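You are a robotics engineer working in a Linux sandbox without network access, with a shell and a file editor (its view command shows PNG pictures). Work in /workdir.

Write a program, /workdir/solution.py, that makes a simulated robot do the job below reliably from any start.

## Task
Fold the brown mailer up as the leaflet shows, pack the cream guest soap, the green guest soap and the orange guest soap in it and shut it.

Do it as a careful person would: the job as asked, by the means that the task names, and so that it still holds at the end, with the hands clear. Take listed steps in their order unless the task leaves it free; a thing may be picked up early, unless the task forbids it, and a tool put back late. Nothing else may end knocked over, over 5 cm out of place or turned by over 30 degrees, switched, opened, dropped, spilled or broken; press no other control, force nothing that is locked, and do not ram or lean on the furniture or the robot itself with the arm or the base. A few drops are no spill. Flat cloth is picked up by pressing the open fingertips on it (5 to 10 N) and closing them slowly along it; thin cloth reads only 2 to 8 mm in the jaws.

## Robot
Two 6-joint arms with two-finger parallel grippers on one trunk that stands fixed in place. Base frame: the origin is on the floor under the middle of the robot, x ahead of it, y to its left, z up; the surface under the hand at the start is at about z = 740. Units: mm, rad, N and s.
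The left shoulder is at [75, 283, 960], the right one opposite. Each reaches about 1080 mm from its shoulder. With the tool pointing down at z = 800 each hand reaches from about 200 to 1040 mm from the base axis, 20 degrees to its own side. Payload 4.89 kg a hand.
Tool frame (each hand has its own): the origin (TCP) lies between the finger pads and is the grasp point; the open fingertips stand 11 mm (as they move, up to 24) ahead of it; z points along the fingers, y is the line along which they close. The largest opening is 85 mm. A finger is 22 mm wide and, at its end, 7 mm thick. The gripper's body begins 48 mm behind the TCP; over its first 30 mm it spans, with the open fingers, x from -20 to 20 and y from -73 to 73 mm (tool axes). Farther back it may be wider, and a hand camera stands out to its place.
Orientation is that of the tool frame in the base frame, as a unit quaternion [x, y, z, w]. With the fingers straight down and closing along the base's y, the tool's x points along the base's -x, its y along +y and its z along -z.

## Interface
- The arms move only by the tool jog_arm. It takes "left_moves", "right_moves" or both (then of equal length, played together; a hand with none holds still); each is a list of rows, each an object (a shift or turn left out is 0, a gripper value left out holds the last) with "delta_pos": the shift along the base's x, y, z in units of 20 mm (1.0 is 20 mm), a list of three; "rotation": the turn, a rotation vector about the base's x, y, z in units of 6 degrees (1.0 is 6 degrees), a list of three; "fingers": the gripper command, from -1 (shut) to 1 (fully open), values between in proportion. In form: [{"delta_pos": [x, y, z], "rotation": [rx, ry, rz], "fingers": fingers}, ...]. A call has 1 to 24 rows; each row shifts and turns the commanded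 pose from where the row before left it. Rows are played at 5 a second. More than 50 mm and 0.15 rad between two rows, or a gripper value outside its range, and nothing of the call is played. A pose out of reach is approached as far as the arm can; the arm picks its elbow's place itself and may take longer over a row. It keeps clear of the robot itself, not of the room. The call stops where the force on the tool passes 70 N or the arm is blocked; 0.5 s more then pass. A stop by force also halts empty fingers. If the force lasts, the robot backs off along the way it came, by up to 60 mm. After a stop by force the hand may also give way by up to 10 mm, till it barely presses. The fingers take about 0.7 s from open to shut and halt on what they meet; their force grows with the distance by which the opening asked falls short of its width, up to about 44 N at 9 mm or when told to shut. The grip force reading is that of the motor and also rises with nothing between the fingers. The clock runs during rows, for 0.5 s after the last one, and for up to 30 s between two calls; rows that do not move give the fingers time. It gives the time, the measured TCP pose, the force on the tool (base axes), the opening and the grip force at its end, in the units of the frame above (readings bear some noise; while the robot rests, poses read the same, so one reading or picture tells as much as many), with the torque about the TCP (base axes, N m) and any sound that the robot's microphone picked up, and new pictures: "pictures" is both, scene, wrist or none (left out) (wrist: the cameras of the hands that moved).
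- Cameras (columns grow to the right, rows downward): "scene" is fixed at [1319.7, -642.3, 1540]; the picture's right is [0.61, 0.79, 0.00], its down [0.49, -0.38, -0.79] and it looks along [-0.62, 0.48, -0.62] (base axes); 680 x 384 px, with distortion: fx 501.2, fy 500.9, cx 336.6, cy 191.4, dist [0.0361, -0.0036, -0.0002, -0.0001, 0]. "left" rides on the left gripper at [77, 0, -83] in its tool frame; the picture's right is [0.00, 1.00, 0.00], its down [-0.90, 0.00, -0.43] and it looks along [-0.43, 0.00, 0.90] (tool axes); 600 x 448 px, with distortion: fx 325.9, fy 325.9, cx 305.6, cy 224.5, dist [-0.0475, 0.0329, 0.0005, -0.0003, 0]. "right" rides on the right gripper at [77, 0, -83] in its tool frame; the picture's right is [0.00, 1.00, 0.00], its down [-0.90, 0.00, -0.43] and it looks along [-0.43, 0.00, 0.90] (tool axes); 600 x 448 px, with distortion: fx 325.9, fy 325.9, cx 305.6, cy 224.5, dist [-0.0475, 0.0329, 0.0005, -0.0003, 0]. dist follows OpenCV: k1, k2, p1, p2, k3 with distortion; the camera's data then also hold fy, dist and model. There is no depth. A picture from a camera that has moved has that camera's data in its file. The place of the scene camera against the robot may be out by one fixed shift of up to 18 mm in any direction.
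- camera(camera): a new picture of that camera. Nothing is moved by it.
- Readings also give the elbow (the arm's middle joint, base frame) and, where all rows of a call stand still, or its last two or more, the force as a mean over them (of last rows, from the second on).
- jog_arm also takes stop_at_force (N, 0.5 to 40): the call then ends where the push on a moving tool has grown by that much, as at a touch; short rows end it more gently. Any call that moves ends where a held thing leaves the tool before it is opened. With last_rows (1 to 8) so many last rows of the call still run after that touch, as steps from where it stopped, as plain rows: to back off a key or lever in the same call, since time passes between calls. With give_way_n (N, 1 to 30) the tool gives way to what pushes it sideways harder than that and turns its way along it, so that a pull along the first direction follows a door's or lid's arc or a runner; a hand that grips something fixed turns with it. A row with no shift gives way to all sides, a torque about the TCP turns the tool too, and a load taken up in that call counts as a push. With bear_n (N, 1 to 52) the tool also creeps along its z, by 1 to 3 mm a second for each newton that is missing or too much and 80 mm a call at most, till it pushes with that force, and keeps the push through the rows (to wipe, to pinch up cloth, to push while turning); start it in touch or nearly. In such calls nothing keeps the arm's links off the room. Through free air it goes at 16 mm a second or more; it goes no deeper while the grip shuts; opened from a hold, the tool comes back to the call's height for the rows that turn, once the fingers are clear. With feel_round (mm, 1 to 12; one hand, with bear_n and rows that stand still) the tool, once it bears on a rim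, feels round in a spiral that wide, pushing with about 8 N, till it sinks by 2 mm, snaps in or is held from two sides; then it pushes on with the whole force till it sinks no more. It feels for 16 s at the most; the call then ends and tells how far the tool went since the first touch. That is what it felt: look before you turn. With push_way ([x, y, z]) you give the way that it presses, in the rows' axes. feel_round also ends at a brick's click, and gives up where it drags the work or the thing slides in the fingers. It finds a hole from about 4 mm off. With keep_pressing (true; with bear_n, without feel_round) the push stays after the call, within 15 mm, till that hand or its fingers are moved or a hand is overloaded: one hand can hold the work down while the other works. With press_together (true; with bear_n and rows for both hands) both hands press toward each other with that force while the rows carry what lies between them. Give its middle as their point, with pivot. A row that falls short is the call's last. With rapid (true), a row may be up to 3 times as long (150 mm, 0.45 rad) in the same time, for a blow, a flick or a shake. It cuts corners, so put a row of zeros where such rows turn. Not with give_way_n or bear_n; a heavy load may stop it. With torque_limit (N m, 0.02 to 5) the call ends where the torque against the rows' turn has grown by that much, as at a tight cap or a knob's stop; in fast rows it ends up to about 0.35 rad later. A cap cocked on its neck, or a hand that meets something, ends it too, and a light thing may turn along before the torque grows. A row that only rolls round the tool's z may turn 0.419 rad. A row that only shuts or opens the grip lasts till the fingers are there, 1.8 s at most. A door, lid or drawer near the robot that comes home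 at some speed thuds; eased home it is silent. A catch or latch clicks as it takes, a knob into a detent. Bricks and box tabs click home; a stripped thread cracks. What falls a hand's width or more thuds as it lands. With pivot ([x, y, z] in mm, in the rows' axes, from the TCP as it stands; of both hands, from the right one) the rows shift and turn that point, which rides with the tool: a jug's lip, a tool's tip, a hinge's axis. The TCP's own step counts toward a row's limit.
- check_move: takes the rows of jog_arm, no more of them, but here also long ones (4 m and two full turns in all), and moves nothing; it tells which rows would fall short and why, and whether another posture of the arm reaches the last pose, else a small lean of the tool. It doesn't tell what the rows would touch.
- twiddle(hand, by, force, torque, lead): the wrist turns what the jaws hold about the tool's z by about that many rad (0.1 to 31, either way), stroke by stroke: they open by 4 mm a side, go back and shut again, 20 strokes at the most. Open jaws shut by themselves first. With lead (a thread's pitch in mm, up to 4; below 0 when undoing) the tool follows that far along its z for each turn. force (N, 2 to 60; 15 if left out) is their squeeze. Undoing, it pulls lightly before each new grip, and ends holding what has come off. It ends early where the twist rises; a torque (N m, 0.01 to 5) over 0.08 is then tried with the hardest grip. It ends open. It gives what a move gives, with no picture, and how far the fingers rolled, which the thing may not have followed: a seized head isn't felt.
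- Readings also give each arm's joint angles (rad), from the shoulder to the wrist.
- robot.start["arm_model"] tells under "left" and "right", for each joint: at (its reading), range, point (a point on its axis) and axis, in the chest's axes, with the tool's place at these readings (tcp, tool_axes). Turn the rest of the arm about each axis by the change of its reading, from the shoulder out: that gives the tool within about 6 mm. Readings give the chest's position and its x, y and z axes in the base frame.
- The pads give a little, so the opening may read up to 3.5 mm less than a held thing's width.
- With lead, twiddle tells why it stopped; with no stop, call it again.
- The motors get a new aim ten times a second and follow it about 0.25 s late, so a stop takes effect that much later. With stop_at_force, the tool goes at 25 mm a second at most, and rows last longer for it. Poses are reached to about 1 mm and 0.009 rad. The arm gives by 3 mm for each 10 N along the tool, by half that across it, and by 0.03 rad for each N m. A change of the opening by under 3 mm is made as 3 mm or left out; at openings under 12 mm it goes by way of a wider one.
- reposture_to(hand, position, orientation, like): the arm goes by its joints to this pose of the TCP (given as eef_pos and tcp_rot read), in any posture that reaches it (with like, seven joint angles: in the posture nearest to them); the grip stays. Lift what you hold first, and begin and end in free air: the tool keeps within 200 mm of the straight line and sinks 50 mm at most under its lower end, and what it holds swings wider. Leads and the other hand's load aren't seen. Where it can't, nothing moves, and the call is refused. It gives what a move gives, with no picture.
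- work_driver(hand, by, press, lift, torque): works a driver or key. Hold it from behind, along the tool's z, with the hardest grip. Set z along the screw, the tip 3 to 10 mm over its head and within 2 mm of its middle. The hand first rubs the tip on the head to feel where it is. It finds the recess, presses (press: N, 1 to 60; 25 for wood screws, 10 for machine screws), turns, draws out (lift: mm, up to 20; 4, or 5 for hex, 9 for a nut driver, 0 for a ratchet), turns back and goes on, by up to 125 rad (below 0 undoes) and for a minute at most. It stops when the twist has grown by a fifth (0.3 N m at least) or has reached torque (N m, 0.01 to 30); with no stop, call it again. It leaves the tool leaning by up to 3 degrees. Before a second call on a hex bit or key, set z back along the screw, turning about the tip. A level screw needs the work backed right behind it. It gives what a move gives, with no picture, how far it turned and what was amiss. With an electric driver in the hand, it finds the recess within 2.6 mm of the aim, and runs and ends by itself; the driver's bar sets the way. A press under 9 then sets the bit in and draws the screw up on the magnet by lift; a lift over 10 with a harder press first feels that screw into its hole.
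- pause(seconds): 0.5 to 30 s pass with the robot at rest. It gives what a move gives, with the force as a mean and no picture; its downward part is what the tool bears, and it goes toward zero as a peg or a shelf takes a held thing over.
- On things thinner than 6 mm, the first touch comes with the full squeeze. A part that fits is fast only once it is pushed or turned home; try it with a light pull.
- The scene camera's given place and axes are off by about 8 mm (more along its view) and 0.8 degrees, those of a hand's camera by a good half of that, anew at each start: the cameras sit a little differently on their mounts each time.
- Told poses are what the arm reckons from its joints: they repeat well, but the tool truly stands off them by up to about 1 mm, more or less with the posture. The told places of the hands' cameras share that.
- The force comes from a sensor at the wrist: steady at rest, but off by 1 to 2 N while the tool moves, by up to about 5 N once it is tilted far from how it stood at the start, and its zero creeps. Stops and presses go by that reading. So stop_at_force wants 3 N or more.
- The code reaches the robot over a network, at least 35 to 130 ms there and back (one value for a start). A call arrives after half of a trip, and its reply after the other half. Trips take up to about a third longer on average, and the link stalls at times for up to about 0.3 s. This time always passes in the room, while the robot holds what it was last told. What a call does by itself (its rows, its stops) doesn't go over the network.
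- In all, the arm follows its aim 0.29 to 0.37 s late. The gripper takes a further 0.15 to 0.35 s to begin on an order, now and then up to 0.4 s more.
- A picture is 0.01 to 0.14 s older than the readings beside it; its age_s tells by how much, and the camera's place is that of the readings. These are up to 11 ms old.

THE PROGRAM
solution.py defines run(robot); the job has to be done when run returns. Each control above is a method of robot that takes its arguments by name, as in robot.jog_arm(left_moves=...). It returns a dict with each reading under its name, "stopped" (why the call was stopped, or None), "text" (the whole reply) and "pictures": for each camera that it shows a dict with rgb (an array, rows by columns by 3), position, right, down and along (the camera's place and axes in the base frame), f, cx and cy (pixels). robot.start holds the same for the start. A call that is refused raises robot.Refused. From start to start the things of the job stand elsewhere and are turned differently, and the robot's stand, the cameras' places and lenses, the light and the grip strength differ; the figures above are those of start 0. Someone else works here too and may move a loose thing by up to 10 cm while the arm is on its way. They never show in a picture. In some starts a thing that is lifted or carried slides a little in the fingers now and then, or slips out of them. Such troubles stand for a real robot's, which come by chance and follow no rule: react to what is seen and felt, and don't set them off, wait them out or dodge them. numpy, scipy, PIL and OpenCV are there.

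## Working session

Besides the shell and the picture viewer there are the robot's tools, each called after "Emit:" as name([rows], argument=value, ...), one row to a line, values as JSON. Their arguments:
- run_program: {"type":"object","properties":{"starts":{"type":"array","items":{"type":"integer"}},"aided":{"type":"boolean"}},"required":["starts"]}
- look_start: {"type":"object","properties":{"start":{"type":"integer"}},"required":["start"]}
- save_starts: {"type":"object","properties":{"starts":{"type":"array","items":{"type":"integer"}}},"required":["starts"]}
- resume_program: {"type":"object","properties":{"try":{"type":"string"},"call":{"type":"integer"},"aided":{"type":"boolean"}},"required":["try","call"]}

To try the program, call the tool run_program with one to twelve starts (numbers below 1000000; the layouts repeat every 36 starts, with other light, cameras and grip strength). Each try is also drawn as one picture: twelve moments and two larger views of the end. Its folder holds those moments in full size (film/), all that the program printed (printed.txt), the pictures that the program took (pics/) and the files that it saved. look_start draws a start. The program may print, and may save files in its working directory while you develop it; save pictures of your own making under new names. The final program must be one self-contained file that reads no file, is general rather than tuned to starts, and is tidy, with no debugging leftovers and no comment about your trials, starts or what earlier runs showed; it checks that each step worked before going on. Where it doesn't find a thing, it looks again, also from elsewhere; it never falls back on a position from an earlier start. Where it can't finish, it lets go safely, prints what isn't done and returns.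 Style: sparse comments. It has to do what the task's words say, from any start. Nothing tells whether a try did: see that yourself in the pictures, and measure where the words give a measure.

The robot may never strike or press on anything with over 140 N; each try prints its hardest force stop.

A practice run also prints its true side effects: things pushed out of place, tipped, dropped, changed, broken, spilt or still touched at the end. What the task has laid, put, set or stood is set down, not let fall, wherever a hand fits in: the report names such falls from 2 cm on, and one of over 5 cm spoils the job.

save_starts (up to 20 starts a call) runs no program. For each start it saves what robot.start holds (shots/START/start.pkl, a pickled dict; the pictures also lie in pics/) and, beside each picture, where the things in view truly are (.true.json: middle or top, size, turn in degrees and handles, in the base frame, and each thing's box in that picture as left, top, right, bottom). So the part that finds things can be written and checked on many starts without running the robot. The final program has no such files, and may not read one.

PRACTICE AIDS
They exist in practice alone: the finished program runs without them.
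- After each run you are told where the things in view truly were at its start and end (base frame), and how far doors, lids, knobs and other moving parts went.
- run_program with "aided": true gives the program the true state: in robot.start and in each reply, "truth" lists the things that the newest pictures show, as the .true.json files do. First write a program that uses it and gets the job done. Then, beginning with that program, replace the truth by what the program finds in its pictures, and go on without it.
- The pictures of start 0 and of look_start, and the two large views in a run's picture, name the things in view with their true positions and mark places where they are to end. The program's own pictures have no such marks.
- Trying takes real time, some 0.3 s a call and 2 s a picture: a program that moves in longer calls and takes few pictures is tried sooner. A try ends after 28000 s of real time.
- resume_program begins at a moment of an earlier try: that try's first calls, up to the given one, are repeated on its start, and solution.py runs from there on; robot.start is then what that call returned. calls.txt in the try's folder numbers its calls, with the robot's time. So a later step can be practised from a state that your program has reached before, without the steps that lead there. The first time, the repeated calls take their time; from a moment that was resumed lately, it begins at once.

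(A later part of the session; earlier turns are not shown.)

View /workdir/v/scene.png

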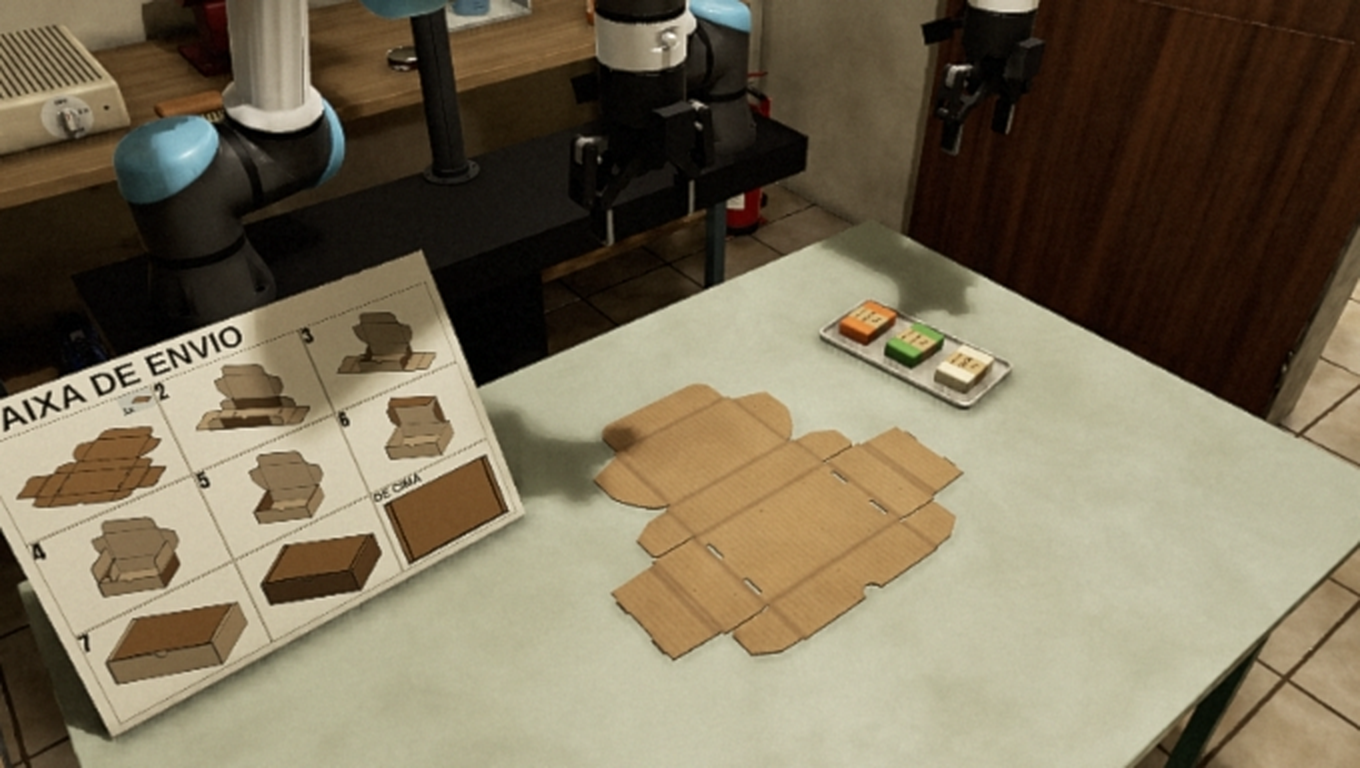

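View /workdir/v/right.png

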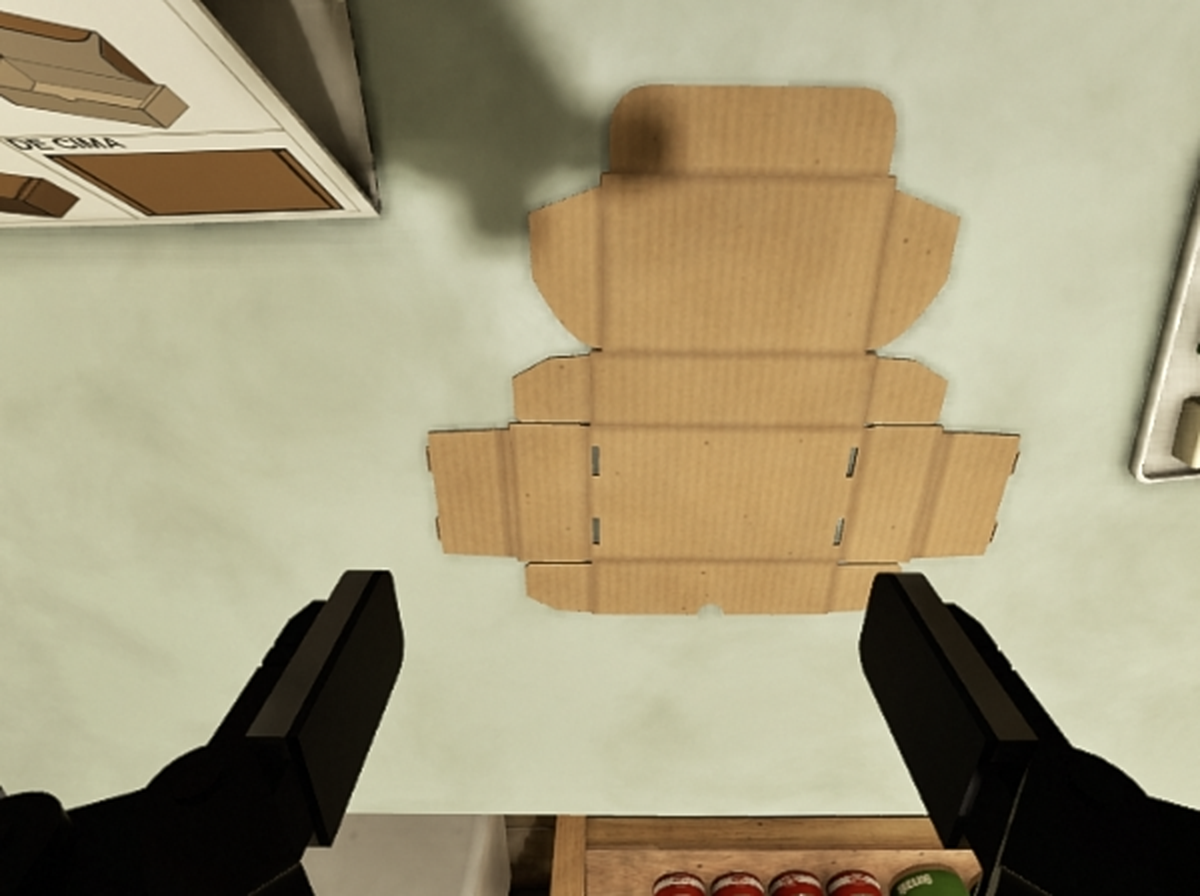

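View /workdir/v/m.png

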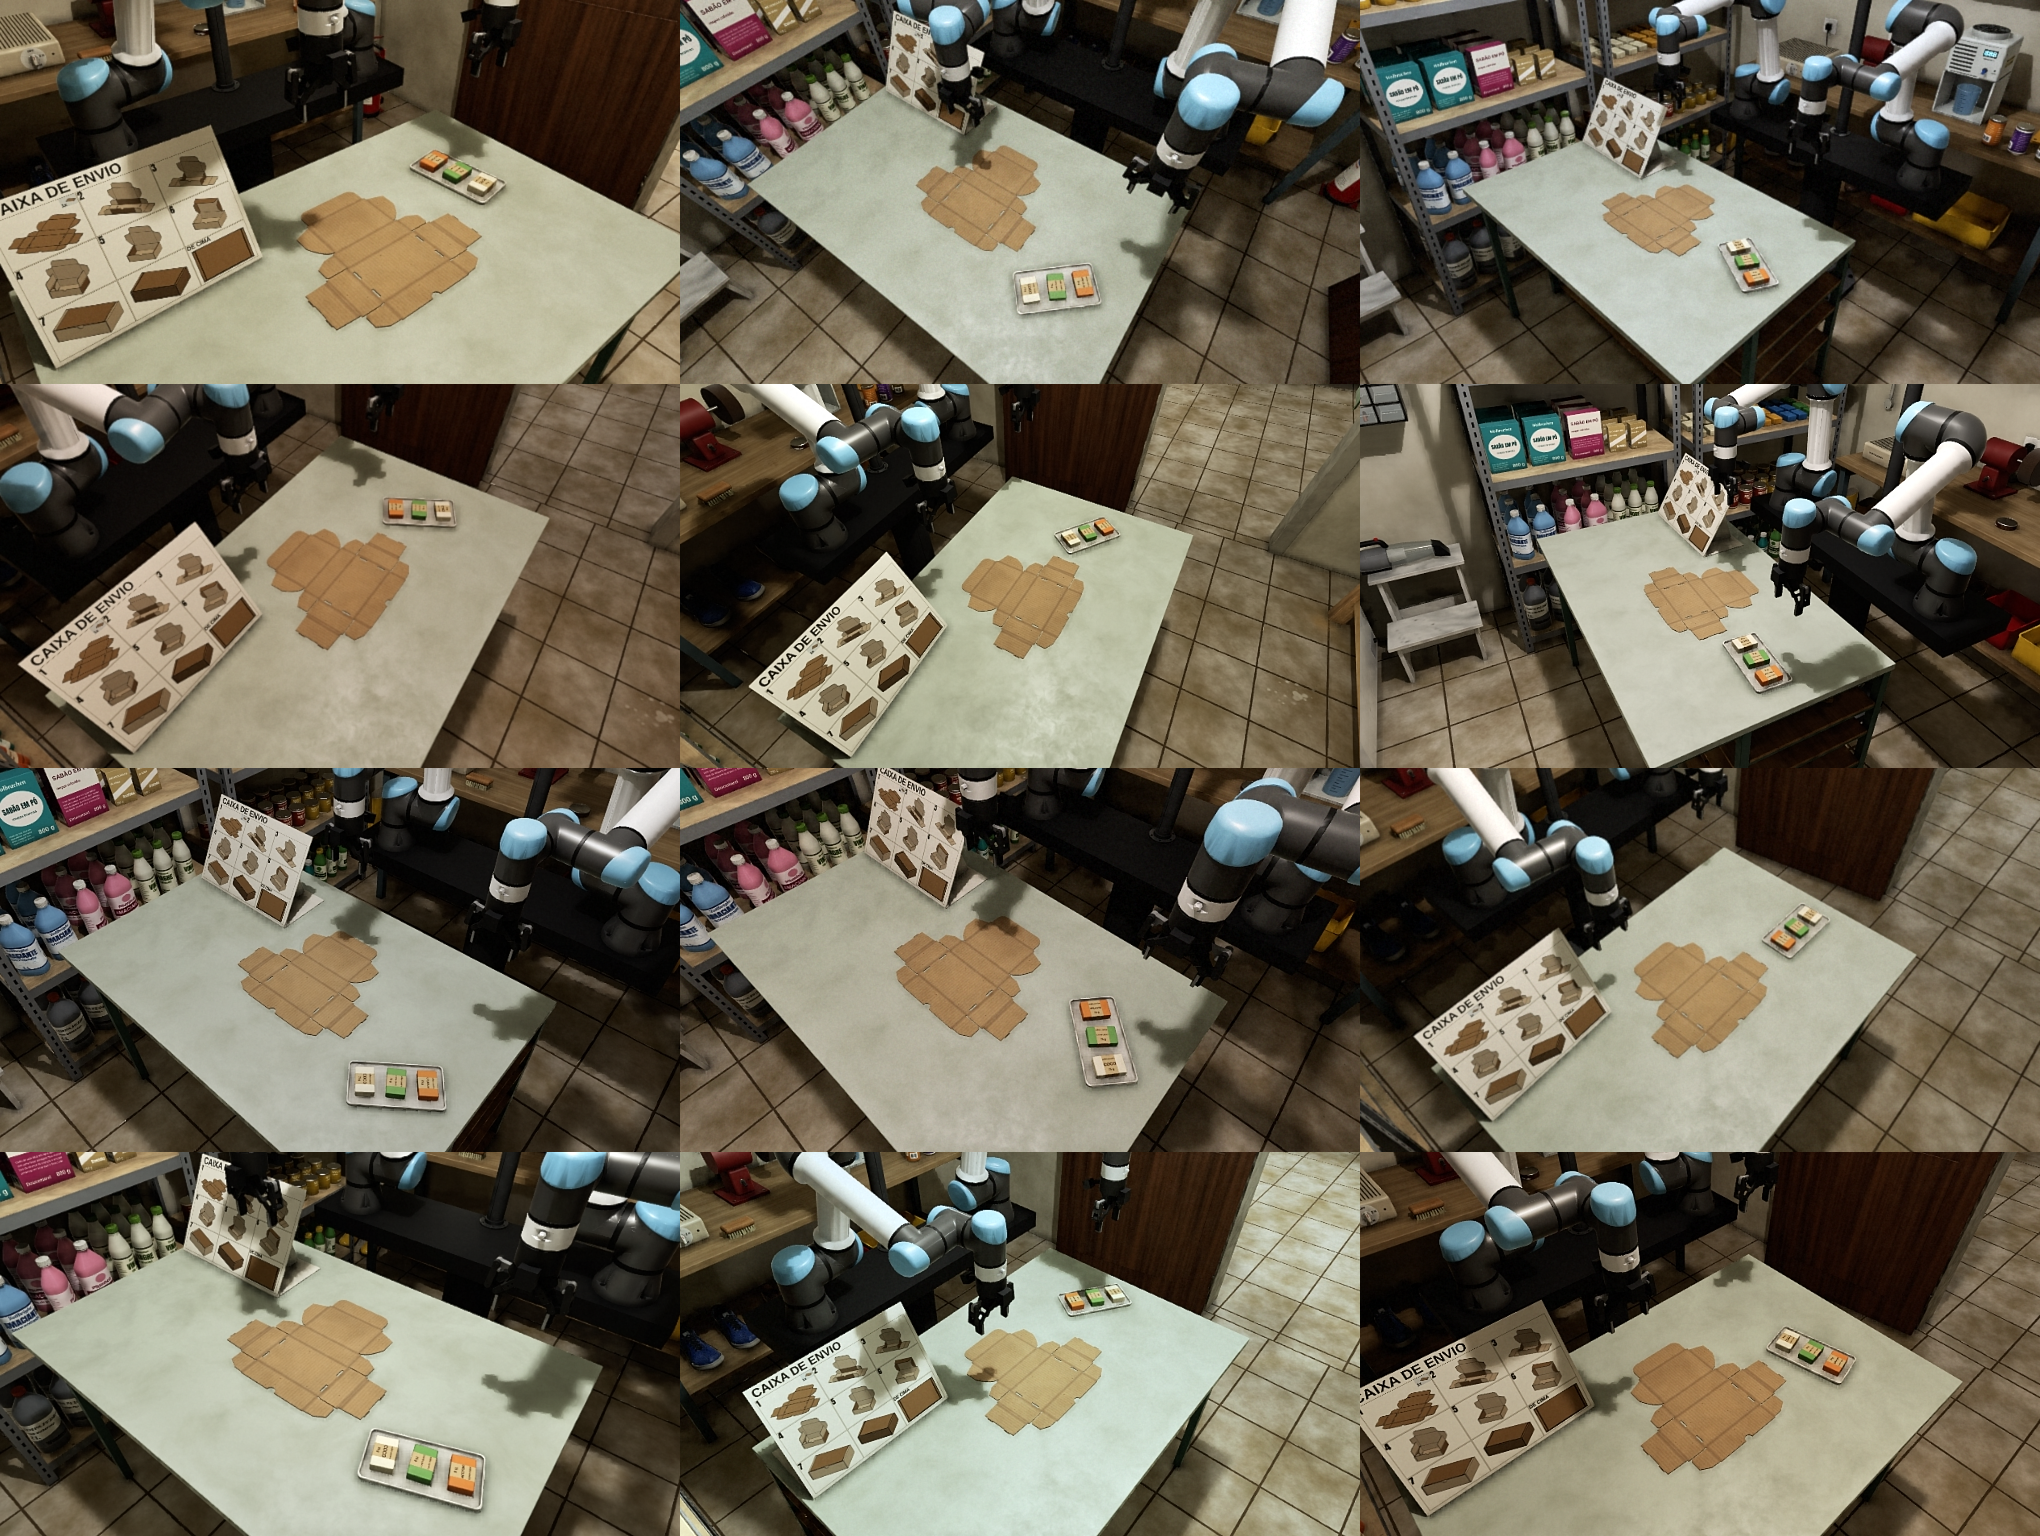

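```bash
cd /workdir; python3 -c "
import json,pickle
import numpy as np
from collections import defaultdict
A=defaultdict(list)
for s in range(36):
    T={}
    for c in ['scene','right','left']:
        for t in json.load(open(f'shots/{s}/pics/000_{c}.true.json'))['things']: T[t['name']]=t
    m=np.array(T['brown mailer']['centre'])
    for k,t in T.items():
        if k.startswith('brown mailer') and s not in (26,33):
            A[k].append([np.array(t.get(f,[np.nan]*3)).ravel()[:3]-m for f in ['centre','pivot','handles']]+[t.get('axis',[0,0,0])])
        if k=='mailer leaflet': print(s,t, m)
for k,v in sorted(A.items()):
    print(k,len(v),np.round(np.mean(v,0),1).tolist())
"
python3 -c "
from PIL import Image
im=Image.open('shots/0/pics/000_scene.png').crop((0,120,270,380)); im.resize((im.width*5,im.height*5),Image.LANCZOS).save('v/l.png')
"
```

```text
2 {'name': 'mailer leaflet', 'centre': [629.0, -599.0, 873.0], 'size': [420.0, 193.0, 265.0], 'yaw': 88.0, 'tilt': 0, 'foot_top_z': [740.0, 1005.0]} [ 890. -160.  741.]
4 {'name': 'mailer leaflet', 'centre': [544.0, -698.0, 873.0], 'size': [420.0, 193.0, 265.0], 'yaw': 93.0, 'tilt': 0, 'foot_top_z': [740.0, 1005.0]} [ 840. -260.  741.]
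8 {'name': 'mailer leaflet', 'centre': [608.0, -650.0, 873.0], 'size': [420.0, 193.0, 265.0], 'yaw': 93.0, 'tilt': 0, 'foot_top_z': [740.0, 1005.0]} [ 890. -210.  741.]
19 {'name': 'mailer leaflet', 'centre': [542.0, -540.0, 873.0], 'size': [420.0, 193.0, 265.0], 'yaw': 91.0, 'tilt': 0, 'foot_top_z': [740.0, 1005.0]} [ 840. -110.  741.]
23 {'name': 'mailer leaflet', 'centre': [590.0, -540.0, 873.0], 'size': [420.0, 193.0, 265.0], 'yaw': 90.0, 'tilt': 0, 'foot_top_z': [740.0, 1005.0]} [ 840. -110.  741.]
29 {'name': 'mailer leaflet', 'centre': [540.0, -490.0, 873.0], 'size': [420.0, 193.0, 265.0], 'yaw': 90.0, 'tilt': 0, 'foot_top_z': [740.0, 1005.0]} [790. -60. 741.]
30 {'name': 'mailer leaflet', 'centre': [612.0, -649.0, 873.0], 'size': [420.0, 193.0, 265.0], 'yaw': 87.0, 'tilt': 0, 'foot_top_z': [740.0, 1005.0]} [ 890. -210.  741.]
32 {'name': 'mailer leaflet', 'centre': [590.0, -640.0, 873.0], 'size': [420.0, 193.0, 265.0], 'yaw': 90.0, 'tilt': 0, 'foot_top_z': [740.0, 1005.0]} [ 840. -210.  741.]
brown mailer 34 [[0.0, 0.0, 0.0], [nan, nan, nan], [nan, nan, nan], [0.0, 0.0, 0.0]]
brown mailer back wall 34 [[-83.0, 0.0, 0.0], [-57.0, 0.0, 0.0], [nan, nan, nan], [0.0, 1.0, 0.0]]
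brown mailer front wall 4 [[83.0, 0.0, 0.0], [56.0, 0.0, 0.0], [nan, nan, nan], [0.0, -1.0, 0.0]]
brown mailer inside 34 [[nan, nan, nan], [nan, nan, nan], [nan, nan, nan], [0.0, 0.0, 0.0]]
brown mailer left back ear 34 [[-82.0, -120.0, 0.0], [-84.0, -95.0, 0.0], [-78.0, -139.9, 0.0], [-1.0, 0.0, 0.0]]
brown mailer left front ear 10 [[82.0, -120.0, 0.0], [84.0, -95.0, 0.0], [78.0, -139.9, 0.0], [-1.0, 0.0, 0.0]]
brown mailer left inner wall 23 [[0.0, -184.0, 0.0], [0.0, -158.0, 0.0], [0.0, -202.9, 0.0], [-1.0, 0.0, 0.0]]
brown mailer left lid wing 34 [[-166.0, -106.0, 0.0], [-163.0, -87.0, 0.0], [-178.0, -123.0, 0.0], [-1.0, 0.0, 0.0]]
brown mailer left outer wall 31 [[0.0, -125.0, 0.0], [0.0, -98.0, 0.0], [nan, nan, nan], [-1.0, 0.0, 0.0]]
brown mailer left wall top 27 [[0.0, -155.0, 0.0], [0.0, -151.0, 0.0], [nan, nan, nan], [-1.0, 0.0, 0.0]]
brown mailer lid 34 [[-164.3, 0.0, 0.0], [-110.0, 0.0, 0.0], [nan, nan, nan], [0.0, 1.0, 0.0]]
brown mailer right back ear 21 [[-82.0, 119.2, 0.0], [-84.0, 95.0, 0.0], [-78.0, 139.0, 0.0], [1.0, 0.0, 0.0]]
brown mailer right inner wall 7 [[0.0, 184.0, 0.0], [0.0, 158.0, 0.0], [0.0, 202.0, 0.0], [1.0, 0.0, 0.0]]
brown mailer right lid wing 30 [[-166.0, 106.0, 0.0], [-163.0, 87.0, 0.0], [-178.0, 123.0, 0.0], [1.0, 0.0, 0.0]]
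brown mailer right outer wall 6 [[0.0, 125.0, 0.0], [0.0, 98.0, 0.0], [nan, nan, nan], [1.0, 0.0, 0.0]]
brown mailer right wall top 5 [[0.0, 155.0, 0.0], [0.0, 151.0, 0.0], [nan, nan, nan], [1.0, 0.0, 0.0]]
brown mailer tuck flap 33 [[-242.0, 0.0, 0.0], [-219.0, 0.0, 0.0], [-257.0, 0.0, 0.0], [0.0, 1.0, 0.0]]
```

View /workdir/v/l.png

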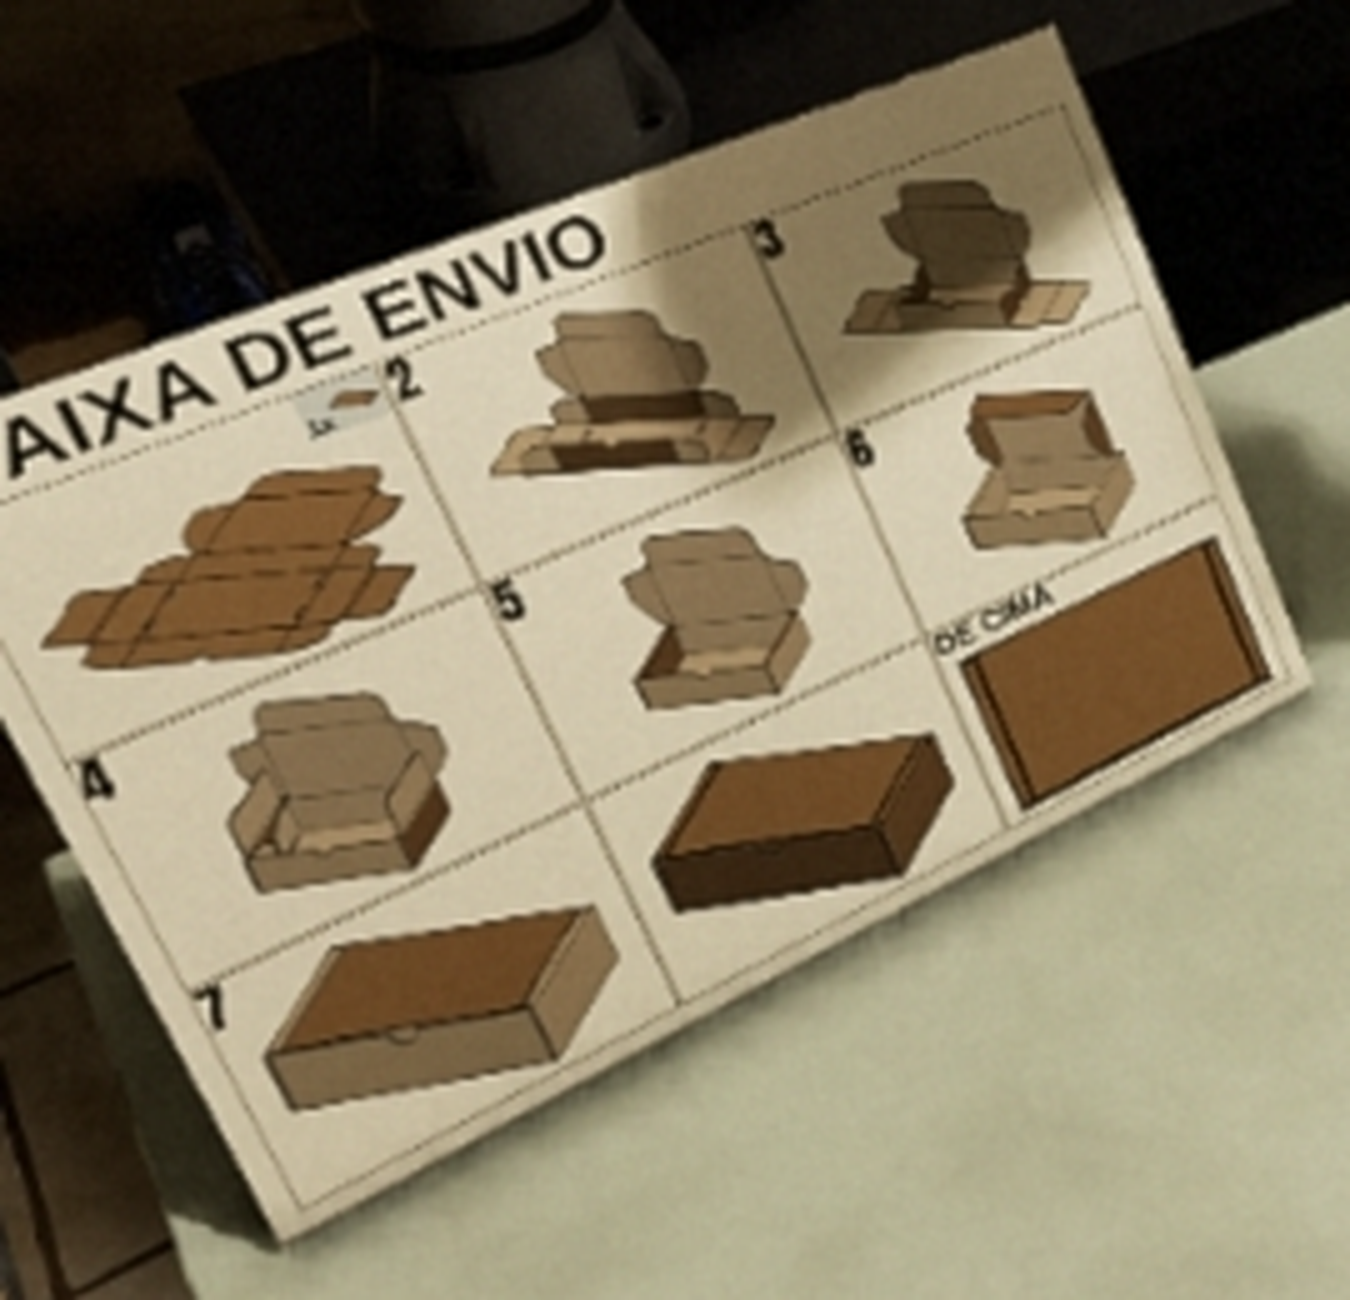

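```bash
cd /workdir; pip list 2>/dev/null | head -40; which gcc g++ cc; python3 -c "
import pickle
for s in range(0,36,3):
    d=pickle.load(open(f'shots/{s}/start.pkl','rb'))
    print(s,d['chest position'],d['chest axes'][0],d['arm_model']['left']['point'][0],d['pictures']['scene']['position'],d['pictures']['scene']['f'],d['pictures']['left']['f'],d['pictures']['right']['f'],d['pictures']['right']['rgb'].shape,d['left_tcp_rot'])
"
```

```text
0 [-0.1, -0.1, 960.2] [1.0, -0.0002, 0.0] [60.0, 420.0, 0.0] [1319.7 -642.3 1540. ] 501.2 325.9 325.9 (448, 600, 3) [0.0, 1.0, -0.001, 0.0]
3 [0.0, -0.2, 959.9] [1.0, -0.0002, 0.0] [60.0, 420.0, 0.0] [1127.9 -662.3 1682.7] 414.2 325.9 325.9 (448, 600, 3) [0.0, 1.0, 0.0, 0.0]
6 [-0.1, -0.1, 960.0] [1.0, -0.0002, 0.0] [60.0, 420.0, 0.0] [1460.5  539.6 1833.9] 509.2 325.9 325.9 (448, 600, 3) [0.0, 1.0, 0.0, 0.0]
9 [0.0, 0.1, 960.0] [1.0, -0.0002, 0.0] [60.0, 420.0, 0.0] [1293.3  451.5 1521.9] 451.2 325.9 325.9 (448, 600, 3) [0.0, 1.0, 0.0, 0.0]
12 [-0.1, -0.0, 960.0] [1.0, -0.0002, 0.0] [60.0, 420.0, 0.0] [1088.3 -999.2 1622.6] 367.3 325.9 325.9 (448, 600, 3) [0.0, 1.0, 0.0, 0.0]
15 [0.0, 0.0, 959.9] [1.0, 0.0, 0.0] [60.0, 420.0, 0.0] [ 1613.3 -1071.7  2294.8] 509.2 325.9 325.9 (448, 600, 3) [0.0, 1.0, 0.0, -0.001]
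18 [-0.1, 0.0, 959.9] [1.0, -0.0002, 0.0] [60.0, 420.0, 0.0] [1288.  -917.1 1509.7] 482.3 325.9 325.9 (448, 600, 3) [0.0, 1.0, 0.0, 0.0]
21 [-0.0, -0.0, 960.0] [1.0, -0.0002, 0.0] [60.0, 420.0, 0.0] [1456.1  632.8 1813.2] 509.2 325.9 325.9 (448, 600, 3) [0.0, 1.0, 0.0, 0.0]
24 [-0.2, 0.0, 960.0] [1.0, -0.0002, 0.0] [60.0, 420.0, 0.0] [1331.9 -872.2 1396.2] 477.8 325.9 325.9 (448, 600, 3) [0.0, 1.0, 0.0, 0.0]
27 [0.0, 0.1, 959.9] [1.0, -0.0002, 0.0] [60.0, 420.0, 0.0] [1309.7  565.5 1384.5] 509.2 325.9 325.9 (448, 600, 3) [0.0, 1.0, 0.0, 0.0]
30 [0.0, 0.0, 960.0] [1.0, -0.0002, 0.0] [60.0, 420.0, 0.0] [1302.1 -879.1 1625.3] 451.2 325.9 325.9 (448, 600, 3) [0.001, 1.0, 0.0, 0.001]
33 [-0.0, -0.1, 960.0] [1.0, -0.0002, 0.0] [60.0, 420.0, 0.0] [1322.4  504.  1464.2] 484.4 325.9 325.9 (448, 600, 3) [0.0, 1.0, 0.0, -0.001]which: no gcc in (/usr/local/sbin:/usr/local/bin:/usr/sbin:/usr/bin:/sbin:/bin)
which: no g++ in (/usr/local/sbin:/usr/local/bin:/usr/sbin:/usr/bin:/sbin:/bin)
which: no cc in (/usr/local/sbin:/usr/local/bin:/usr/sbin:/usr/bin:/sbin:/bin)
```

```bash
cd /workdir; python3 -c "
import pkgutil
print(sorted(m.name for m in pkgutil.iter_modules() if 'site-packages' in str(m.module_finder)))
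import cv2,scipy,numpy; print(cv2.__version__,scipy.__version__,numpy.__version__)
"
mkdir -p dev
cat > dev/lib.py <<'EOF'
import numpy as np, json
from scipy.spatial.transform import Rotation as Rot
np.set_printoptions(precision=1, suppress=True, linewidth=160)
DOWN = Rot.from_quat([0,1,0,0])
SIDES=('left','right')
def V(*a): return np.array(a,float)
def rot(ax,deg): return Rot.from_euler(ax,deg,degrees=True)
def tool(yaw=0,lean_x=0,lean_y=0):
    """body leans toward +x by lean_x, toward +y by lean_y"""
    return rot('x',-lean_y)*rot('y',lean_x)*rot('z',yaw)*DOWN
class Bot:
    def __init__(s,robot):
        s.r=robot; s.last=robot.start
        s.grip={h:(-1 if s.last[h+'_grip_width']<5 else s.last[h+'_grip_width']/42.5-1) for h in SIDES}
    def pos(s,h): return np.array(s.last[h+'_eef_pos'],float)
    def ori(s,h): return Rot.from_quat(s.last[h+'_tcp_rot'])
    def force(s,h): return np.array(s.last[h+'_force'],float)
    def show(s,tag=''):
        L=s.last
        print(f"{tag:14s} t={L['time']:.1f}",*[f"{h[0].upper()} {s.pos(h)} F{s.force(h)} w{L[h+'_grip_width']:.1f}" for h in SIDES],L['stopped'] or '')
    def truth(s):
        print('   ',{t['name'][13:]:t['now'] for t in s.last.get('truth',[]) if 'now' in t}, [(t['centre'],t['yaw'],t['tilt']) for t in s.last.get('truth',[]) if t['name']=='brown mailer'])
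    def jog(s,tag='',**kw):
        s.last=s.r.jog_arm(**kw); s.show(tag); return s.last
    def go(s,tag='',step=30,turn=0.12,pictures=None,settle=0,**kw):
        """left/right: list of (pos,rot[,grip]); None keeps"""
        paths={h:kw.pop(h) for h in SIDES if h in kw}
        n=max(len(p) for p in paths.values())
        cur={h:(s.pos(h),s.ori(h)) for h in paths}
        rows={h:[] for h in paths}
        for i in range(n):
            seg={}
            for h,p in paths.items():
                w=p[min(i,len(p)-1)]
                P=cur[h][0] if w[0] is None else np.array(w[0],float)
                R=cur[h][1] if len(w)<2 or w[1] is None else w[1]
                if len(w)>2 and w[2] is not None: s.grip[h]=w[2]
                seg[h]=(P-cur[h][0],(R*cur[h][1].inv()).as_rotvec()); cur[h]=(P,R)
            k=max(1,*[int(np.ceil(max(np.linalg.norm(d)/step,np.linalg.norm(r)/turn))) for d,r in seg.values()])
            for h,(d,r) in seg.items():
                rows[h]+=[dict(delta_pos=(d/k/20).tolist(),rotation=(np.degrees(r)/k/6).tolist(),fingers=s.grip[h])]*k
        for h in rows: rows[h]+=[dict(fingers=s.grip[h])]*settle
        N=len(next(iter(rows.values())))
        for a in range(0,N,24):
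            extra=dict(pictures=pictures) if pictures and a+24>=N else {}
            s.jog(tag,**{h+'_moves':r[a:a+24] for h,r in rows.items()},**kw,**extra)
            if s.last['stopped']: break
        if pictures: s.truth()
        return s.last
EOF
cat > solution.py <<'EOF'
import sys; sys.path.insert(0,'/workdir/dev')
from lib import *
def run(robot):
    b=Bot(robot)
    print(robot.start['truth'][0])
    b.go('look',right=[(V(790,-60,900),tool(0),-1)],left=[(V(700,250,950),tool(0),-1)],pictures='both')
    print(b.last['text'])
    b.go('above',right=[(V(930,-60,790),tool(90),-1)],pictures='both')
    b.go('touch',right=[(V(930,-60,750),None)],stop_at_force=4,step=3)
    print(b.last['text'])
    b.go('still',right=[(None,None)],settle=2)
    b.go('still',right=[(None,None)],settle=2)
    for i in range(4):
        b.jog('dn1',right_moves=[dict(delta_pos=[0,0,-0.05]),{},{}])
    b.jog('still',right_moves=[{},{},{}])
    b.jog('still',right_moves=[{},{},{}])
    b.jog('left only',left_moves=[{},{},{}])
    b.jog('slide',right_moves=[dict(delta_pos=[0.1,0,0])]*5,pictures='both')
    print(b.last['text'])
    b.jog('up',right_moves=[dict(delta_pos=[0,0,1])]*3)
EOF
```

```text
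['OpenGL', 'PIL', 'absl', 'etils', 'fsspec', 'glfw', 'importlib_resources', 'mujoco', 'numpy', 'scipy', 'typing_extensions', 'zipp']
4.12.0 1.16.1 2.3.5
```

Emit:
run_program(starts=[0], aided=true)

```text
start 0: the program ran to its end; ended at 21 s after 14 calls; force stops 0; side effects: parcel leaflet is still touched; picture: runs/003_start0/film.png
truly, at the start (base frame, mm): brown mailer middle [790.0, -60.0, 741.0], turned 90.0 degrees; cream guest soap middle [724.0, 289.0, 755.0], turned 100.0 degrees; brown mailer inside top [786.0, -60.0, 743.0], turned 90.0 degrees; green guest soap middle [651.0, 279.0, 755.0], turned 95.0 degrees; orange guest soap middle [578.0, 268.0, 755.0], turned 99.0 degrees; guest soap tray middle [651.0, 279.0, 746.0], turned 98.0 degrees; brown mailer left lid wing middle [624.0, -166.0, 741.0], turned to 0.0 degrees (shut 90.0, open 0.0); brown mailer lid middle [626.0, -60.0, 741.0], turned to -0.0 degrees (shut 90.0, open 0.0); brown mailer left back ear middle [708.0, -180.0, 741.0], turned to 0.0 degrees (shut 90.0, open 0.0); brown mailer tuck flap middle [548.0, -60.0, 741.0], turned to -0.0 degrees (shut 90.0, open 0.0); brown mailer back wall middle [707.0, -60.0, 741.0], turned to -0.0 degrees (shut 90.0, open 0.0); brown mailer left outer wall middle [790.0, -185.0, 741.0], turned to -0.0 degrees (shut 90.0, open 0.0); brown mailer left wall top middle [790.0, -215.0, 741.0], turned to 0.0 degrees (shut 90.0, open 0.0); brown mailer right lid wing middle [624.0, 46.0, 741.0], turned to 0.0 degrees (shut 90.0, open 0.0); brown mailer left inner wall middle [790.0, -244.0, 741.0], turned to 0.0 degrees (shut 90.0, open 0.0); brown mailer right inner wall middle [790.0, 124.0, 741.0], turned to 0.0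 degrees (shut 90.0, open 0.0)
truly, at the end (base frame, mm): brown mailer middle [790.0, -60.0, 741.0], turned 90.0 degrees; cream guest soap middle [724.0, 289.0, 755.0], turned 100.0 degrees; brown mailer inside top [786.0, -60.0, 743.0], turned 90.0 degrees; green guest soap middle [651.0, 279.0, 755.0], turned 95.0 degrees; orange guest soap middle [578.0, 268.0, 755.0], turned 99.0 degrees; brown mailer front wall middle [873.0, -60.0, 741.0], turned to 0.0 degrees (shut 90.0, open 0.0); brown mailer right front ear middle [872.0, 59.0, 741.0], turned to -0.0 degrees (shut 90.0, open 0.0); brown mailer left front ear middle [872.0, -180.0, 741.0], turned to -0.0 degrees (shut 90.0, open 0.0); brown mailer right outer wall middle [790.0, 65.0, 741.0], turned to -0.0 degrees (shut 90.0, open 0.0); brown mailer left outer wall middle [790.0, -185.0, 741.0], turned to -0.0 degrees (shut 90.0, open 0.0); guest soap tray middle [651.0, 279.0, 746.0], turned 98.0 degrees; brown mailer right wall top middle [790.0, 95.0, 741.0], turned to 0.0 degrees (shut 90.0, open 0.0); brown mailer left wall top middle [790.0, -215.0, 741.0], turned to 0.0 degrees (shut 90.0, open 0.0); brown mailer back wall middle [707.0, -60.0, 741.0], turned to -0.0 degrees (shut 90.0, open 0.0); brown mailer right inner wall middle [790.0, 124.0, 741.0], turned to 0.0 degrees (shut 90.0, open 0.0); brown mailer left inner wall middle [790.0, -244.0, 741.0], turned to 0.0 degrees (shut 90.0, open 0.0)
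truly, parts that move: brown mailer left lid wing turns from 90 (shut) to 0 (open) degrees: 0 at the start, 0 to 0 on the way, 0 at the end; brown mailer lid turns from 90 (shut) to 0 (open) degrees: -0 at the start, -0 to -0 on the way, -0 at the end; brown mailer left back ear turns from 90 (shut) to 0 (open) degrees: 0 at the start, 0 to 0 on the way, 0 at the end; brown mailer tuck flap turns from 90 (shut) to 0 (open) degrees: -0 at the start, -0 to -0 on the way, -0 at the end; brown mailer back wall turns from 90 (shut) to 0 (open) degrees: -0 at the start, -0 to -0 on the way, -0 at the end; brown mailer left outer wall turns from 90 (shut) to 0 (open) degrees: -0 at the start, -0 to -0 on the way, -0 at the end; brown mailer left wall top turns from 90 (shut) to 0 (open) degrees: 0 at the start, 0 to 0 on the way, 0 at the end; brown mailer right lid wing turns from 90 (shut) to 0 (open) degrees: 0 at the start, 0 to 0 on the way, 0 at the end
ne
still          t=8.5 L [698.9 250.5 950.6] F[0.1 0.  0.1] w0.0 R [909.9 -58.2 825.6] F[ 0.2  0.1 -0.2] w0.0 
still          t=9.8 L [698.9 250.5 950.6] F[0.  0.  0.3] w0.0 R [909.8 -58.  825.5] F[-0.1 -0.1 -0.5] w0.0 
dn1            t=11.0 L [699.2 250.7 950.3] F[-0.2 -0.1  0.4] w0.0 R [909.4 -58.  823.3] F[ 0.1 -0.2 -0.3] w0.0 
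dn1            t=12.3 L [699.3 250.7 950.3] F[-0.1  0.4  0.3] w0.0 R [909. -58. 822.] F[ 0.1 -0.1  0.2] w0.0 
dn1            t=13.5 L [699.2 250.8 950.3] F[0.2 0.  0.4] w0.0 R [909.4 -57.8 821.2] F[ 0.2 -0.2  0.3] w0.0 
dn1            t=14.8 L [699.  250.7 950.5] F[0.2 0.  0.4] w0.0 R [909.6 -58.1 820.5] F[ 0.2 -0.3  0.1] w0.0 
still          t=16.0 L [699.  250.7 950.5] F[0.2 0.2 0.3] w0.0 R [909.6 -58.2 820.5] F[ 0.3 -0.1  0.2] w0.0 
still          t=17.3 L [699.  250.7 950.5] F[ 0.3 -0.1  0.2] w0.0 R [909.6 -58.2 820.5] F[ 0.3 -0.3  0.3] w0.0 
left only      t=19.4 L [699.1 250.5 950. ] F[-0.1 -0.2  0.1] w0.0 R [909.6 -58.3 820.6] F[ 0.3 -0.1 -0.3] w0.0 
slide          t=20.5 L [698.4 250.  950.5] F[-1.   0.   0.3] w0.0 R [913.7 -56.8 834.7] F[ 0.9 -0.2  0.1] w0.0 stopped in row 3 (right hand): the arm was blocked (forearm on something outside); the commanded pose is now the measured one
time: 20.5
left_eef_pos: [698.4, 250.0, 950.5]
left_tcp_rot: [-0.001, 1.0, -0.002, 0.002]
left_force: [-1.0, 0.0, 0.3]
left_ft_torque: [0.0, -0.11, -0.01]
left_grip_width: 0.0
left_gripper_force: 32.3
left_joint angles: [0.056, 0.452, 0.0, 1.513, 1.967, 1.567, 0.058]
left_elbow: [245.1, 403.0, 1342.0]
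right_eef_pos: [913.7, -56.8, 834.7]
right_tcp_rot: [-0.598, 0.801, -0.006, 0.023]
right_force: [0.9, -0.2, 0.1]
right_ft_torque: [0.04, 0.06, 0.01]
right_grip_width: 0.0
right_gripper_force: 33.0
right_joint angles: [0.255, 1.365, 0.0, 0.147, 1.559, 1.564, -1.028]
right_elbow: [460.9, -308.0, 1047.2]
right joints allow a turn about the tool's z of: [4.014, -1.92]
the right forearm leant on something, up to 101 N
chest position: [-1.1, 0.6, 960.0]
chest axes: [[1.0, 0.0, 0.0013], [0.0, 1.0, -0.0006], [-0.0013, 0.0006, 1.0]]
hardest press of base, trunk or arm so far: 99 N
stops so far: 3
stopped in row 3 (right hand): the arm was blocked (forearm on something outside); the commanded pose is now the measured one
up             t=21.4 L [698.5 250.4 950.1] F[-0.3 -0.1  0.2] w0.0 R [914.5 -56.2 854.1] F[ 0.1 -0.4  0.6] w0.0 stopped in row 2 (right hand): the arm was blocked (forearm on something outside); the commanded pose is now the measured one
```

```bash
cd /workdir; ls runs/003_start0 runs/003_start0/*/; head -c 3500 runs/003_start0/printed.txt; head -20 runs/003_start0/calls.txt | cut -c1-200
```

```text
runs/003_start0:
calls.txt
film
film.png
pics
printed.txt
solution.py

runs/003_start0/film/:
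00_0s.png
01_3s.png
02_3s.png
03_6s.png
04_6s.png
05_11s.png
06_11s.png
07_16s.png
08_16s.png
09_20s.png
10_20s.png
11_21s.png

runs/003_start0/pics/:
000_left.json
000_left.png
000_right.json
000_right.png
000_scene.json
000_scene.png
001_left.json
001_left.png
001_right.json
001_right.png
001_scene.json
001_scene.png
002_right.json
002_right.png
002_scene.json
002_scene.png
015_right.json
015_right.png
015_scene.json
015_scene.png
{'name': 'brown mailer', 'centre': [790.0, -60.0, 741.0], 'size': [196.0, 113.0, 3.0], 'yaw': 90.0, 'tilt': 0, 'foot_top_z': [740.0, 743.0]}
look           t=2.5 L [699.3 250.  950.3] F[0.  0.3 0.3] w0.0 R [790.1 -58.8 900.3] F[-0.1 -0.1  0.2] w0.0 
    {'front wall': 0.0, 'back wall': -0.0, 'right outer wall': -0.0, 'left outer wall': -0.0, 'right front ear': -0.0, 'right back ear': 0.0, 'left front ear': -0.0, 'left back ear': 0.0, 'right wall top': 0.0, 'left wall top': 0.0} [([790.0, -60.0, 741.0], 90.0, 0)]
time: 2.5
left_eef_pos: [699.3, 250.0, 950.3]
left_tcp_rot: [-0.001, 1.0, -0.001, 0.001]
left_force: [0.0, 0.3, 0.3]
left_ft_torque: [-0.05, 0.02, 0.01]
left_grip_width: 0.0
left_gripper_force: 32.4
left_joint angles: [0.056, 0.452, 0.0, 1.513, 1.965, 1.569, 0.056]
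left_elbow: [245.1, 403.0, 1342.0]
right_eef_pos: [790.1, -58.8, 900.3]
right_tcp_rot: [0.0, 1.0, -0.001, -0.002]
right_force: [-0.1, -0.1, 0.2]
right_ft_torque: [0.0, -0.03, 0.02]
right_grip_width: 0.0
right_gripper_force: 32.5
right_joint angles: [0.295, 0.867, 0.0, 0.942, 1.805, 1.571, 0.295]
right_elbow: [368.0, -319.0, 1235.0]
left joints allow a turn about the tool's z of: [2.967, -2.967]
right joints allow a turn about the tool's z of: [2.618, -3.316]
chest position: [-0.2, -0.1, 960.2]
chest axes: [[1.0, 0.0, 0.0002], [0.0, 1.0, 0.0], [-0.0002, 0.0, 1.0]]
above          t=5.8 L [699.3 250.7 950.4] F[-0.2 -0.2  0.2] w0.0 R [905.2 -59.4 819.4] F[ 0.2 -0.1  0.1] w0.0 stopped in row 14 (right hand): the arm was blocked (forearm on something outside); the commanded pose is now the measured one
    {'front wall': 0.0, 'right front ear': -0.0, 'left front ear': -0.0, 'right outer wall': -0.0, 'left outer wall': -0.0, 'right wall top': 0.0, 'left wall top': 0.0, 'back wall': -0.0, 'right inner wall': 0.0, 'left inner wall': 0.0} [([790.0, -60.0, 741.0], 90.0, 0)]
touch          t=7.2 L [699.2 250.7 950.6] F[-0.1 -0.3  0.6] w0.0 R [909.2 -58.5 819.7] F[ 1.4 -0.2 -1.2] w0.0 stopped in row 5 (right hand): the arm was blocked (forearm on something outside); the commanded pose is now the measured one
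time: 7.2
left_eef_pos: [699.2, 250.7, 950.6]
left_tcp_rot: [-0.001, 1.0, -0.002, 0.001]
left_force: [-0.1, -0.3, 0.6]
left_ft_torque: [0.05, -0.02, 0.02]
left_grip_width: 0.0
left_gripper_force: 31.9
left_joint angles: [0.054, 0.452, 0.0, 1.513, 1.967, 1.567, 0.056]
left_elbow: [245.1, 403.0, 1342.0]
right_eef_pos: [909.2, -58.5, 819.7]
right_tcp_rot: [-0.598, 0.801, -0.002, 0.013]
right_force: [1.4, -0.2, -1.2]
right_ft_torque: [0.02, 0.09, 0.0]
right_grip_width: 0.0
right_gripper_force: 32.1
right_joint angles: [0.255, 1.353, 0.0, 0.201, 1.58, 1.564, -1.028]
right_elbow: [460.0, -309.0, 1052.0]
right joints allow a turn about the tool's z of: [4.014, -1.92]
the right forearm leant on something, up to 81 N
chest position: [-0.3, 0.3, 960.2]
chest axes: [[1.0, 0.0001, 0.0003], [-0.0001, 1.0, -0.0004], [-0.0003, 0.0004, 1.0]]
hardest press of base, trunk or arm so far: 80 N
stops so far: 2
stopped in row 5 (right hand): the arm was blocked (forearm on something outside); the commanded pose is now the measured one
still          t=8.5 L [698.9 250.5 950.6] F[0.1 0.  0.1] w0.0 R [909.9 -58.2 825.6] F[ 0.2  0.1 -0.2] w0.0 
still          t=9.8 L [698.9 250.5 950.6] F[0.  0.  0.3] w0.0 R [909.8 -58.  825.5] F[-0.1 -0.1 -0.5] w0.0 
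dn1            t=11.0 L [699.2 250.7 950.3] F[-0.2 -0.1  0.4] w0.0 R [909.4 -58.  823.3] F[ 0.1 -0.2 -0.3] w0.0 
dn1            t=12.3 L [699.3 250.7 951 2.5 s jog_arm
2 5.8 s jog_arm
3 7.2 s jog_arm
4 8.5 s jog_arm
5 9.8 s jog_arm
6 11.0 s jog_arm
7 12.3 s jog_arm
8 13.5 s jog_arm
9 14.8 s jog_arm
10 16.0 s jog_arm
11 17.3 s jog_arm
12 19.4 s jog_arm
13 20.5 s jog_arm
14 21.4 s jog_arm
```

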